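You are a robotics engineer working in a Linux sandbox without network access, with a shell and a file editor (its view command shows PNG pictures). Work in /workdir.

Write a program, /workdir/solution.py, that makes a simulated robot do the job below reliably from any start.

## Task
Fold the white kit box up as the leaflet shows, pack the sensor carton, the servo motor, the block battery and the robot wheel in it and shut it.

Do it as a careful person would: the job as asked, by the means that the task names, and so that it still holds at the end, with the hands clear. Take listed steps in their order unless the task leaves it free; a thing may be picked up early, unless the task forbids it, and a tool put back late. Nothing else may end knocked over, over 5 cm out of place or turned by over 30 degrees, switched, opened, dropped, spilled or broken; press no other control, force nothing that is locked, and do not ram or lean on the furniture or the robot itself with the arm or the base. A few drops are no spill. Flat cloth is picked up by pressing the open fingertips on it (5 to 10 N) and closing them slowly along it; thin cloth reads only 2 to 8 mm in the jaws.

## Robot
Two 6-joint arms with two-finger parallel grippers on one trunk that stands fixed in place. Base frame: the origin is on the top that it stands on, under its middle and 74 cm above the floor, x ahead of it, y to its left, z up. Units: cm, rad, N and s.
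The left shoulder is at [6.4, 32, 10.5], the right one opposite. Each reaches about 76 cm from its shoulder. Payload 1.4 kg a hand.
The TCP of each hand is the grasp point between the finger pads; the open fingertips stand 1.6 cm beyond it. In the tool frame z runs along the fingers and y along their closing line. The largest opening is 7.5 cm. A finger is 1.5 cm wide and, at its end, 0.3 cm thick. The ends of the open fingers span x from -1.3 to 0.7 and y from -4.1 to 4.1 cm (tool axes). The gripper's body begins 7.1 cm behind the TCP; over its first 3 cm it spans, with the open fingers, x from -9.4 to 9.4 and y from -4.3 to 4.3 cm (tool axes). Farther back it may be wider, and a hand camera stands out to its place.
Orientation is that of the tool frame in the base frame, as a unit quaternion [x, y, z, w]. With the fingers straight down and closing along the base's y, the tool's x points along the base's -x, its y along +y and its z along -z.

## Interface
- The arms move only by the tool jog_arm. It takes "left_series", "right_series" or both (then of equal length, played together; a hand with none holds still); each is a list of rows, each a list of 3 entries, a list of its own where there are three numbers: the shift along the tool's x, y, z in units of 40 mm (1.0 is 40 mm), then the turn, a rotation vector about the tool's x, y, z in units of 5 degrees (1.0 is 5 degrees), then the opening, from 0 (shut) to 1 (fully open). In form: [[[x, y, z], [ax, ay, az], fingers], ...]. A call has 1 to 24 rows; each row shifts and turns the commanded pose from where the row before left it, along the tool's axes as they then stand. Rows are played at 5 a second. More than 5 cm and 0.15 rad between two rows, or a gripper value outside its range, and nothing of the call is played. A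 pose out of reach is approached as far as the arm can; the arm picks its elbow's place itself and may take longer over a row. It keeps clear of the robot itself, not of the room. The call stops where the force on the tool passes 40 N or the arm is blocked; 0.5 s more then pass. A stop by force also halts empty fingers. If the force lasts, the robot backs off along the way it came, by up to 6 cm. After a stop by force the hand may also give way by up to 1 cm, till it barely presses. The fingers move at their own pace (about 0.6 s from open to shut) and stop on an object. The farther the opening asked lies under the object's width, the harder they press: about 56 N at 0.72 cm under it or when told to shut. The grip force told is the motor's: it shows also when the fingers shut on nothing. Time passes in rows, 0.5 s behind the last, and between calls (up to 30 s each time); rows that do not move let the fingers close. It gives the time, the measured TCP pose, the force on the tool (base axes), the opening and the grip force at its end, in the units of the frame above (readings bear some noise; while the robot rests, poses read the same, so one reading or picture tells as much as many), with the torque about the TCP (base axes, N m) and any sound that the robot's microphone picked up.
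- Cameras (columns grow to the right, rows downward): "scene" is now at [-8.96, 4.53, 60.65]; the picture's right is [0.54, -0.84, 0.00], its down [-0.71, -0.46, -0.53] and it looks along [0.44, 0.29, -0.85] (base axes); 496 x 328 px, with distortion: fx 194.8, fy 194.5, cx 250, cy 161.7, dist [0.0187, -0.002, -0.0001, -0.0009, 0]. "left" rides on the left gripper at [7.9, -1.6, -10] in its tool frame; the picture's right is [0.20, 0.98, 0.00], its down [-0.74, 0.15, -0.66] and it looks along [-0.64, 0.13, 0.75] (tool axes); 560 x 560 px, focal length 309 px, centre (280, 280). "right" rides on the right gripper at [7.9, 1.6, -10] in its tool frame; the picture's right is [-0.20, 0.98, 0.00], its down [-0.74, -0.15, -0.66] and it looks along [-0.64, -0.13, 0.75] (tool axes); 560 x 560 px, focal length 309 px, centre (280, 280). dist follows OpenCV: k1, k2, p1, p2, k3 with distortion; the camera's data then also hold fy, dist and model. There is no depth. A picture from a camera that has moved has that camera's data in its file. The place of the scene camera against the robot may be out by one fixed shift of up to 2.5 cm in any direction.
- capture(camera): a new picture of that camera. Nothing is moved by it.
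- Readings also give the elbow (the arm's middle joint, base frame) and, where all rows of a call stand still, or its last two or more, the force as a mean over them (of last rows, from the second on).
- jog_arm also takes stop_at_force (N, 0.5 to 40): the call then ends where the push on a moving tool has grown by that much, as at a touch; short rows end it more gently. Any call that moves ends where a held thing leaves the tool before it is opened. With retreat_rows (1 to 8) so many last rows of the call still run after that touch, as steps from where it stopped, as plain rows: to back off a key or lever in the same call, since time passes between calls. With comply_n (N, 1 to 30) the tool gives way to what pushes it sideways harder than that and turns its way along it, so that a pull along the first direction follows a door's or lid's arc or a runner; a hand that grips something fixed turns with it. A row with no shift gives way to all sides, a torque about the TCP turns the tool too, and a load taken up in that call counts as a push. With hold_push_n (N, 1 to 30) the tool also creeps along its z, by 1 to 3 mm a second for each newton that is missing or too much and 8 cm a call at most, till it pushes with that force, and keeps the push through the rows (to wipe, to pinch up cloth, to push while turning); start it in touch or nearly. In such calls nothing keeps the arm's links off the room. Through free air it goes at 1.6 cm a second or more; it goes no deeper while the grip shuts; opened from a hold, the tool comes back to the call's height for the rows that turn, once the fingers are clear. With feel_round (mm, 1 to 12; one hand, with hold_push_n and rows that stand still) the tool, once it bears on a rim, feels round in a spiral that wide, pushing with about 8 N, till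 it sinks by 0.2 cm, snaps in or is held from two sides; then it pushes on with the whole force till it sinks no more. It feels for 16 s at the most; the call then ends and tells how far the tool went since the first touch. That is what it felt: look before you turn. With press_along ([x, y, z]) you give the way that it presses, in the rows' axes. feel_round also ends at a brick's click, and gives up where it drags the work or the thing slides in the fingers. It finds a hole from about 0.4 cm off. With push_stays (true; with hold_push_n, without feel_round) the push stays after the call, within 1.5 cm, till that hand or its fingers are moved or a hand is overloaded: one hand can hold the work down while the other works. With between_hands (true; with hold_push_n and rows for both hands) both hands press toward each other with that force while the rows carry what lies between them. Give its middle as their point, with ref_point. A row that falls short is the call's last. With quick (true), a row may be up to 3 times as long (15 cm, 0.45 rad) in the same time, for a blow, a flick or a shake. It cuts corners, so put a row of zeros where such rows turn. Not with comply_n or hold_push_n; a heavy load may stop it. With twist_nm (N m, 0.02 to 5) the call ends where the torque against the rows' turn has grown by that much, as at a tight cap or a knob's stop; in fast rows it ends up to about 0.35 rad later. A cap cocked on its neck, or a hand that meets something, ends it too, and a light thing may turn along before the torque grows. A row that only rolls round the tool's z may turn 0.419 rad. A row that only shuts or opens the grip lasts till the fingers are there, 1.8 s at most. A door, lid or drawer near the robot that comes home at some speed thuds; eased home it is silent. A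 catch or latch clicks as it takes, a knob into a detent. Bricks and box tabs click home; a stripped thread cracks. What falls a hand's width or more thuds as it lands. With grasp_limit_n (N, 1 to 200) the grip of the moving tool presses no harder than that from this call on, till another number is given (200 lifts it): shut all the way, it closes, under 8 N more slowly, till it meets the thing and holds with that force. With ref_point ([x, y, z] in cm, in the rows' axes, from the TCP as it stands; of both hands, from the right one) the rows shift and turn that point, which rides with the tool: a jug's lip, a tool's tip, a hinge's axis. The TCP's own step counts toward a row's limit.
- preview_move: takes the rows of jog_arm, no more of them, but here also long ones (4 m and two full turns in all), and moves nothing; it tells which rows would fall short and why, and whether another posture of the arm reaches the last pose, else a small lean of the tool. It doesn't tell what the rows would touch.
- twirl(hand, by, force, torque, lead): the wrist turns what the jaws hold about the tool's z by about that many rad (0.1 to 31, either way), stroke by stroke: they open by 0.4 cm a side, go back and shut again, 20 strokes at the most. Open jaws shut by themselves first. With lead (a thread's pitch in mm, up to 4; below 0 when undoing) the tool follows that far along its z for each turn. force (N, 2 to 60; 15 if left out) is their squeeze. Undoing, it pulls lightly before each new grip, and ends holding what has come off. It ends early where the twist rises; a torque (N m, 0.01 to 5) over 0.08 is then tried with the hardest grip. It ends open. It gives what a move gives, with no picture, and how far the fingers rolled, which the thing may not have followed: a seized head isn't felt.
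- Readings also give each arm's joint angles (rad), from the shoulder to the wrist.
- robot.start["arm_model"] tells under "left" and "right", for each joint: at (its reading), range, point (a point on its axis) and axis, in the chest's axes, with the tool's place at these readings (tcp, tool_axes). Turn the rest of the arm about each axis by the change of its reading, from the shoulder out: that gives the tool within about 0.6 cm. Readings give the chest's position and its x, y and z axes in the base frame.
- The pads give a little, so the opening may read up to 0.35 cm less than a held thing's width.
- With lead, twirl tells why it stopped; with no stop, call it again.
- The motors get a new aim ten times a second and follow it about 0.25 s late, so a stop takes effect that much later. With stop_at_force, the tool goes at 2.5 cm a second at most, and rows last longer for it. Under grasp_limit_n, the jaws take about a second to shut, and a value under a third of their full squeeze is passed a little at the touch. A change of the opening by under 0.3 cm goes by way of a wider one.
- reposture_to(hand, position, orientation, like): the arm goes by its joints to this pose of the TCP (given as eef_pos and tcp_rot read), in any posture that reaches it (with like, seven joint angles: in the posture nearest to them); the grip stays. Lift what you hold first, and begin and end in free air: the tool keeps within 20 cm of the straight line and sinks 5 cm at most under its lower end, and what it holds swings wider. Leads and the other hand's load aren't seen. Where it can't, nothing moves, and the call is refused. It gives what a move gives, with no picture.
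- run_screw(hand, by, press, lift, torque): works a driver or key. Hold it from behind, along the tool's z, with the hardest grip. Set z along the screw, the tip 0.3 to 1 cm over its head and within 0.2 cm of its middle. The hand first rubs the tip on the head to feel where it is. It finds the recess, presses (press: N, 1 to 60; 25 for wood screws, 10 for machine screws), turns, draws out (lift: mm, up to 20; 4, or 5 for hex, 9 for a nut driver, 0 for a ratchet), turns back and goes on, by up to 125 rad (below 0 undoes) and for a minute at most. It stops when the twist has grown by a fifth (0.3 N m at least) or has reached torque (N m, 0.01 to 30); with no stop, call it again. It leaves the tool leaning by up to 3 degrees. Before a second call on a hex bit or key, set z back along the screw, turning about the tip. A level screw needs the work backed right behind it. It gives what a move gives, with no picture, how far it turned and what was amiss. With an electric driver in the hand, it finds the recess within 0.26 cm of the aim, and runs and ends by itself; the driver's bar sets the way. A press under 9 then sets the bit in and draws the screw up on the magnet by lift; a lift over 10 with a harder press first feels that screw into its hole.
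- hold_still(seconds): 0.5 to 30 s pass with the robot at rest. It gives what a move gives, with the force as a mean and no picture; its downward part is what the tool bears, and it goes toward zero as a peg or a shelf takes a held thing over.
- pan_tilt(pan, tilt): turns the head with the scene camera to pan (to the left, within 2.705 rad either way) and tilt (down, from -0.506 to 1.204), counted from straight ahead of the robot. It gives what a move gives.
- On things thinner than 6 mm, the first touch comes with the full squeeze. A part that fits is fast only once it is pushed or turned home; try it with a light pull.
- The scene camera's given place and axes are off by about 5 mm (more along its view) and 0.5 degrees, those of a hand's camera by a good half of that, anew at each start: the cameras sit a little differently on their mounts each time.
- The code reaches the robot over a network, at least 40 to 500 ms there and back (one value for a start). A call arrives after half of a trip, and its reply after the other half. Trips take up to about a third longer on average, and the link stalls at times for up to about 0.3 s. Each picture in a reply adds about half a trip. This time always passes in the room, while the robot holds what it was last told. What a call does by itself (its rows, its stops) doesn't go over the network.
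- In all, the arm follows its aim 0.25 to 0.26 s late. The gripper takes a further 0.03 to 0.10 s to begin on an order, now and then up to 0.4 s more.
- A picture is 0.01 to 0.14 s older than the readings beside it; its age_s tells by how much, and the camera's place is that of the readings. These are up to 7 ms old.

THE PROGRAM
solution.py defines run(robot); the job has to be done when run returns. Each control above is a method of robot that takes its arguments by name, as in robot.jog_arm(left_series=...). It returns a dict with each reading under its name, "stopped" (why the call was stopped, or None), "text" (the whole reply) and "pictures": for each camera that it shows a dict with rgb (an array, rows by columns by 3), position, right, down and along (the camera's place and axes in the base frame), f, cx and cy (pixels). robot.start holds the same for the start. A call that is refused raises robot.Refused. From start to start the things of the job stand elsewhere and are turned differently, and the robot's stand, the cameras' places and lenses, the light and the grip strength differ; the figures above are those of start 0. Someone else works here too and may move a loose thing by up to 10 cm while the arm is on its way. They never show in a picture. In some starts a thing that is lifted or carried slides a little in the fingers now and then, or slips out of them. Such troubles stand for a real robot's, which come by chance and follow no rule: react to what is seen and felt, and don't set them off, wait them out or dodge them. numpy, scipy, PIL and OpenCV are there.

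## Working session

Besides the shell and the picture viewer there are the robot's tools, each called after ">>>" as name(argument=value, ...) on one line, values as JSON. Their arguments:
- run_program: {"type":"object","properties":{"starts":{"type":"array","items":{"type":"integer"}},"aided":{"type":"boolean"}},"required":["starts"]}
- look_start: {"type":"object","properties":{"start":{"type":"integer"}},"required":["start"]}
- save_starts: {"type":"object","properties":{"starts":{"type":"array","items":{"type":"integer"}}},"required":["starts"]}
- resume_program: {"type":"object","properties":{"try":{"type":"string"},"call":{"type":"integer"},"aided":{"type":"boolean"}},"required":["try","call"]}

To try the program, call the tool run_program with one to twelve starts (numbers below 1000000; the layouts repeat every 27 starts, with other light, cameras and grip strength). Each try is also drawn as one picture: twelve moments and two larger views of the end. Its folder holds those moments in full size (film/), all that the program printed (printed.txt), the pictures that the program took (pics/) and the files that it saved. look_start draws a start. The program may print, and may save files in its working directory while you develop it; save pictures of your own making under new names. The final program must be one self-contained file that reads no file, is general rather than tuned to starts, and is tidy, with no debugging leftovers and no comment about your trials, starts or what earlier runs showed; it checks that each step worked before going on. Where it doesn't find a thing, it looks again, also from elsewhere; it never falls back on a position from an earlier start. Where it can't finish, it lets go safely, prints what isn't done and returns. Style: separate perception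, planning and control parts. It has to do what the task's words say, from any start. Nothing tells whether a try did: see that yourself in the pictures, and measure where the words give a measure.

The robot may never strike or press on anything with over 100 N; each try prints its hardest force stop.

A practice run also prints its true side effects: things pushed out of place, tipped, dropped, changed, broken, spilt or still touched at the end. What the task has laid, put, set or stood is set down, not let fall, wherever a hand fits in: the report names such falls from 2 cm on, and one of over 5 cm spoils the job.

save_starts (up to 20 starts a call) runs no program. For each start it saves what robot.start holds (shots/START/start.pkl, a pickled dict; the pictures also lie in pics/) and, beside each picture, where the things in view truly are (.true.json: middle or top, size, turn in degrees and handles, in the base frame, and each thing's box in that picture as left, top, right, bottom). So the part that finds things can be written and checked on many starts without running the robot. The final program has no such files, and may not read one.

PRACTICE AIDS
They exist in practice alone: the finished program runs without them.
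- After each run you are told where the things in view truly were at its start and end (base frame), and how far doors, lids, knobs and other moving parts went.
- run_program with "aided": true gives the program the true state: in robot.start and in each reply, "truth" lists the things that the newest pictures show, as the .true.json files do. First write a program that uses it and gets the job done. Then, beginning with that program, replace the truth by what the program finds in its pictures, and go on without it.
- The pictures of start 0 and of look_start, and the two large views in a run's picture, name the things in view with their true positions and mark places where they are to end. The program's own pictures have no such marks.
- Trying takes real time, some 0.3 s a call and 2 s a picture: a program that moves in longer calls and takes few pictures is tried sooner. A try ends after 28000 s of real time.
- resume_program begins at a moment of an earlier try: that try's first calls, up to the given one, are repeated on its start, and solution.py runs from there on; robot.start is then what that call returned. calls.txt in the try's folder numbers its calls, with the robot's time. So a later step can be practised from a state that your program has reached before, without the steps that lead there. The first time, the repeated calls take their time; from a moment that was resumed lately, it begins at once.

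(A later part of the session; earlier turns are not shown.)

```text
truly, at the start (base frame, cm): white kit box middle [27.3, -19.3, 0.2], turned 116.0 degrees; sensor carton middle [28.9, 24.5, 1.3], turned 13.0 degrees; white kit box inside top [27.2, -19.4, 0.3], turned 116.0 degrees; servo motor middle [30.3, 15.9, 1.4], turned 4.0 degrees; block battery middle [21.6, 14.5, 1.3], turned 15.0 degrees; robot wheel middle [20.2, 23.0, 1.3], turned 9.0 degrees; white kit box left front ear middle [40.2, -24.7, 0.2], turned to -0.0 degrees (shut 90.0, open 0.0); white kit box left side middle [31.9, -28.8, 0.2], turned to 0.0 degrees (shut 90.0, open 0.0); white kit box front wall middle [35.4, -15.4, 0.2], turned to -0.0 degrees (shut 90.0, open 0.0); white kit box wall top middle [37.8, -14.2, 0.2], turned to -0.0 degrees (shut 90.0, open 0.0); white kit box left back ear middle [23.8, -32.6, 0.2], turned to 0.0 degrees (shut 90.0, open 0.0); white kit box inner wall middle [40.2, -13.0, 0.2], turned to -0.0 degrees (shut 90.0, open 0.0); kit tray middle [25.2, 19.5, 0.6], turned 9.0 degrees; white kit box back wall middle [19.2, -23.2, 0.2], turned to -0.0 degrees (shut 90.0, open 0.0); white kit box left lid wing middle [15.4, -35.6, 0.2], turned to 0.0 degrees (shut 90.0, open 0.0); white kit box right front ear middle [31.0, -5.8, 0.2], turned to -0.0 degrees (shut 90.0, open 0.0)
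truly, at the end (base frame, cm): white kit box middle [27.4, -19.5, 0.2], turned 116.0 degrees; sensor carton middle [28.9, 24.5, 1.3], turned 13.0 degrees; white kit box inside top [27.2, -19.5, 0.3], turned 116.0 degrees; servo motor middle [30.3, 15.9, 1.4], turned 4.0 degrees; block battery middle [21.6, 14.5, 1.3], turned 15.0 degrees; robot wheel middle [20.2, 23.0, 1.3], turned 9.0 degrees; white kit box left side middle [31.9, -28.8, 0.8], turned to 15.6 degrees (shut 90.0, open 0.0); white kit box left front ear middle [40.3, -24.8, 0.8], turned to 0.0 degrees (shut 90.0, open 0.0); white kit box left back ear middle [23.8, -32.7, 0.8], turned to 0.1 degrees (shut 90.0, open 0.0); kit tray middle [25.2, 19.5, 0.6], turned 9.0 degrees; white kit box front wall middle [35.5, -15.5, 0.2], turned to 0.0 degrees (shut 90.0, open 0.0); white kit box back wall middle [19.3, -23.4, 0.2], turned to 0.0 degrees (shut 90.0, open 0.0); white kit box wall top middle [38.0, -14.4, 0.2], turned to -0.0 degrees (shut 90.0, open 0.0); white kit box left lid wing middle [15.5, -35.7, 0.2], turned to 0.0 degrees (shut 90.0, open 0.0); white kit box inner wall middle [40.3, -13.2, 0.2], turned to -0.0 degrees (shut 90.0, open 0.0); white kit box lid middle [11.6, -27.1, 0.2], turned to -0.0 degrees (shut 90.0, open 0.0)
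truly, parts that move: white kit box left front ear turns from 90 (shut) to 0 (open) degrees: -0 at the start, -0 to -0 on the way, 0 at the end; white kit box left side turns from 90 (shut) to 0 (open) degrees: 0 at the start, 0 to 41.4 on the way, 15.6 at the end; white kit box front wall turns from 90 (shut) to 0 (open) degrees: -0 at the start, -0 to -0 on the way, 0 at the end; white kit box wall top turns from 90 (shut) to 0 (open) degrees: -0 at the start, -0 to -0 on the way, -0 at the end; white kit box left back ear turns from 90 (shut) to 0 (open) degrees: 0 at the start, 0 to 0.1 on the way, 0.1 at the end; white kit box inner wall turns from 90 (shut) to 0 (open) degrees: -0 at the start, -0 to -0 on the way, -0 at the end; white kit box back wall turns from 90 (shut) to 0 (open) degrees: -0 at the start, -0 to 0.2 on the way, 0 at the end; white kit box left lid wing turns from 90 (shut) to 0 (open) degrees: 0 at the start, 0 to 0 on the way, 0 at the end

start 106: the program ran to its end; ended at 1787 s after 779 calls; force stops 2, the hardest at 40 N; side effects: none; picture: runs/046_start106/film.png
truly, at the start (base frame, cm): white kit box middle [16.9, -19.2, 0.2], turned 44.0 degrees; sensor carton middle [44.7, 3.9, 1.3], turned -67.0 degrees; white kit box inside top [16.8, -19.1, 0.3], turned 44.0 degrees; servo motor middle [36.4, 1.1, 1.4], turned -76.0 degrees; block battery middle [33.5, 9.4, 1.3], turned -65.0 degrees; robot wheel middle [41.6, 12.2, 1.3], turned -71.0 degrees; white kit box inner wall middle [27.0, -29.5, 0.2], turned to -0.0 degrees (shut 90.0, open 0.0); white kit box right front ear middle [30.9, -18.4, 0.2], turned to -0.0 degrees (shut 90.0, open 0.0); white kit box wall top middle [25.1, -27.6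, 0.2], turned to -0.0 degrees (shut 90.0, open 0.0); kit tray middle [39.1, 6.6, 0.6], turned -71.0 degrees; white kit box front wall middle [23.2, -25.6, 0.2], turned to -0.0 degrees (shut 90.0, open 0.0); white kit box right side middle [24.4, -11.8, 0.2], turned to -0.0 degrees (shut 90.0, open 0.0); white kit box left front ear middle [15.9, -33.1, 0.2], turned to -0.0 degrees (shut 90.0, open 0.0); white kit box left side middle [9.4, -26.6, 0.2], turned to -0.0 degrees (shut 90.0, open 0.0); white kit box right back ear middle [18.1, -5.4, 0.2], turned to 0.0 degrees (shut 90.0, open 0.0); white kit box back wall middle [10.6, -12.7, 0.2], turned to -0.0 degrees (shut 90.0, open 0.0)
truly, at the end (base frame, cm): white kit box middle [16.0, 11.8, 0.2], turned -159.0 degrees; sensor carton middle [44.7, 3.9, 1.3], turned -67.0 degrees; white kit box inside top [16.0, 11.6, 0.3], turned -159.0 degrees; servo motor middle [36.4, 1.1, 1.4], turned -76.0 degrees; block battery middle [33.5, 9.4, 1.3], turned -65.0 degrees; robot wheel middle [41.6, 12.2, 1.3], turned -71.0 degrees; white kit box left side middle [23.6, 14.7, 2.5], turned to 89.1 degrees (shut 90.0, open 0.0); white kit box wall top middle [13.7, 17.7, 4.9], turned to 76.5 degrees (shut 90.0, open 0.0); white kit box front wall middle [13.6, 18.0, 2.5], turned to 89.6 degrees (shut 90.0, open 0.0); white kit box inner wall middle [13.8, 17.3, 2.7], turned to 102.4 degrees (shut 90.0, open 0.0); white kit box left back ear middle [23.4, 7.8, 2.5], turned to 89.7 degrees (shut 90.0, open 0.0); white kit box left lid wing middle [27.8, 2.2, 9.4], turned to 93.6 degrees (shut 90.0, open 0.0); kit tray middle [39.1, 6.7, 0.6], turned -71.0 degrees; white kit box lid middle [21.1, -1.5, 8.0], turned to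 0.7 degrees (shut 90.0, open 0.0); white kit box back wall middle [18.9, 4.0, 1.8], turned to 45.5 degrees (shut 90.0, open 0.0); white kit box right side middle [8.3, 8.8, 2.5], turned to 88.6 degrees (shut 90.0, open 0.0)
truly, parts that move: white kit box inner wall turns from 90 (shut) to 0 (open) degrees: -0 at the start, -0.1 to 126.6 on the way, 102.4 at the end; white kit box right front ear turns from 90 (shut) to 0 (open) degrees: -0 at the start, -24.2 to 172 on the way, 89.6 at the end; white kit box wall top turns from 90 (shut) to 0 (open) degrees: -0 at the start, -0 to 80.8 on the way, 76.5 at the end; white kit box front wall turns from 90 (shut) to 0 (open) degrees: -0 at the start, -0.2 to 90.7 on the way, 89.6 at the end; white kit box right side turns from 90 (shut) to 0 (open) degrees: -0 at the start, -0 to 144.8 on the way, 88.6 at the end; white kit box left front ear turns from 90 (shut) to 0 (open) degrees: -0 at the start, -1 to 172 on the way, 89.6 at the end; white kit box left side turns from 90 (shut) to 0 (open) degrees: -0 at the start, -0 to 134.7 on the way, 89.1 at the end; white kit box right back ear turns from 90 (shut) to 0 (open) degrees: 0 at the start, -79.4 to 172 on the way, 89.3 at the end

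start 107: the program ran to its end; ended at 1637 s after 658 calls; force stops 0; side effects: none; picture: runs/046_start107/film.png
truly, at the start (base frame, cm): white kit box middle [23.8, 19.9, 0.2], turned 96.0 degrees; sensor carton middle [24.3, 53.1, 1.3], turned -73.0 degrees; white kit box inside top [23.7, 19.9, 0.3], turned 96.0 degrees; servo motor middle [15.8, 51.1, 1.4], turned -82.0 degrees; block battery middle [13.7, 59.7, 1.3], turned -71.0 degrees; robot wheel middle [22.1, 61.6, 1.3], turned -77.0 degrees; white kit box right front ear middle [31.9, 31.4, 0.2], turned to -0.0 degrees (shut 90.0, open 0.0); white kit box inner wall middle [38.1, 21.5, 0.2], turned to 0.0 degrees (shut 90.0, open 0.0); white kit box wall top middle [35.5, 21.2, 0.2], turned to -0.0 degrees (shut 90.0, open 0.0); white kit box front wall middle [32.8, 20.9, 0.2], turned to -0.0 degrees (shut 90.0, open 0.0); white kit box right side middle [22.7, 30.4, 0.2], turned to -0.0 degrees (shut 90.0, open 0.0); white kit box left front ear middle [34.2, 10.5, 0.2], turned to -0.0 degrees (shut 90.0, open 0.0); white kit box left side middle [25.0, 9.5, 0.2], turned to -0.0 degrees (shut 90.0, open 0.0); white kit box right back ear middle [13.8, 29.3, 0.2], turned to 0.0 degrees (shut 90.0, open 0.0); white kit box back wall middle [14.9, 18.9, 0.2], turned to -0.0 degrees (shut 90.0, open 0.0); white kit box left back ear middle [16.1, 8.5, 0.2], turned to 0.0 degrees (shut 90.0, open 0.0)
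truly, at the end (base frame, cm): white kit box middle [29.9, -8.7, 0.2], turned 153.0 degrees; white kit box inside top [29.8, -8.9, 0.3], turned 153.0 degrees; servo motor middle [15.8, 51.1, 1.4], turned -82.0 degrees; block battery middle [13.7, 59.7, 1.3], turned -71.0 degrees; white kit box left lid wing middle [30.1, -28.9, 0.2], turned to 0.2 degrees (shut 90.0, open 0.0); white kit box left back ear middle [32.2, -17.1, 2.9], turned to 88.6 degrees (shut 90.0, open 0.0); white kit box lid middle [21.8, -24.3, 0.2], turned to 0.0 degrees (shut 90.0, open 0.0); white kit box left side middle [37.4, -12.6, 2.5], turned to 81.6 degrees (shut 90.0, open 0.0); white kit box back wall middle [25.7, -16.8, 0.2], turned to -0.0 degrees (shut 90.0, open 0.0); white kit box right back ear middle [21.6, -11.9, 2.9], turned to 84.3 degrees (shut 90.0, open 0.0); white kit box inner wall middle [33.2, -2.1, 5.4], turned to 73.7 degrees (shut 90.0, open 0.0); kit tray middle [19.0, 56.4, 0.6], turned -77.0 degrees; white kit box right side middle [22.3, -4.8, 2.5], turned to 81.1 degrees (shut 90.0, open 0.0); white kit box front wall middle [33.6, -1.5, 2.0], turned to 52.3 degrees (shut 90.0, open 0.0); white kit box wall top middle [34.2, -0.2, 4.2], turned to 32.9 degrees (shut 90.0, open 0.0); white kit box right front ear middle [27.8, -0.4, 2.9], turned to 88.1 degrees (shut 90.0, open 0.0)
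truly, parts that move: white kit box right front ear turns from 90 (shut) to 0 (open) degrees: -0 at the start, -2.3 to 172 on the way, 88.1 at the end; white kit box inner wall turns from 90 (shut) to 0 (open) degrees: 0 at the start, -11.6 to 124.7 on the way, 73.7 at the end; white kit box wall top turns from 90 (shut) to 0 (open) degrees: -0 at the start, -0 to 59.2 on the way, 32.9 at the end; white kit box front wall turns from 90 (shut) to 0 (open) degrees: -0 at the start, -0.2 to 92.7 on the way, 52.3 at the end; white kit box right side turns from 90 (shut) to 0 (open) degrees: -0 at the start, -0 to 135.5 on the way, 81.1 at the end; white kit box left front ear turns from 90 (shut) to 0 (open) degrees: -0 at the start, -3.8 to 172 on the way, 88.1 at the end; white kit box left side turns from 90 (shut) to 0 (open) degrees: -0 at the start, -0 to 136.3 on the way, 81.6 at the end; white kit box right back ear turns from 90 (shut) to 0 (open) degrees: 0 at the start, -2.3 to 172 on the way, 84.3 at the end
```

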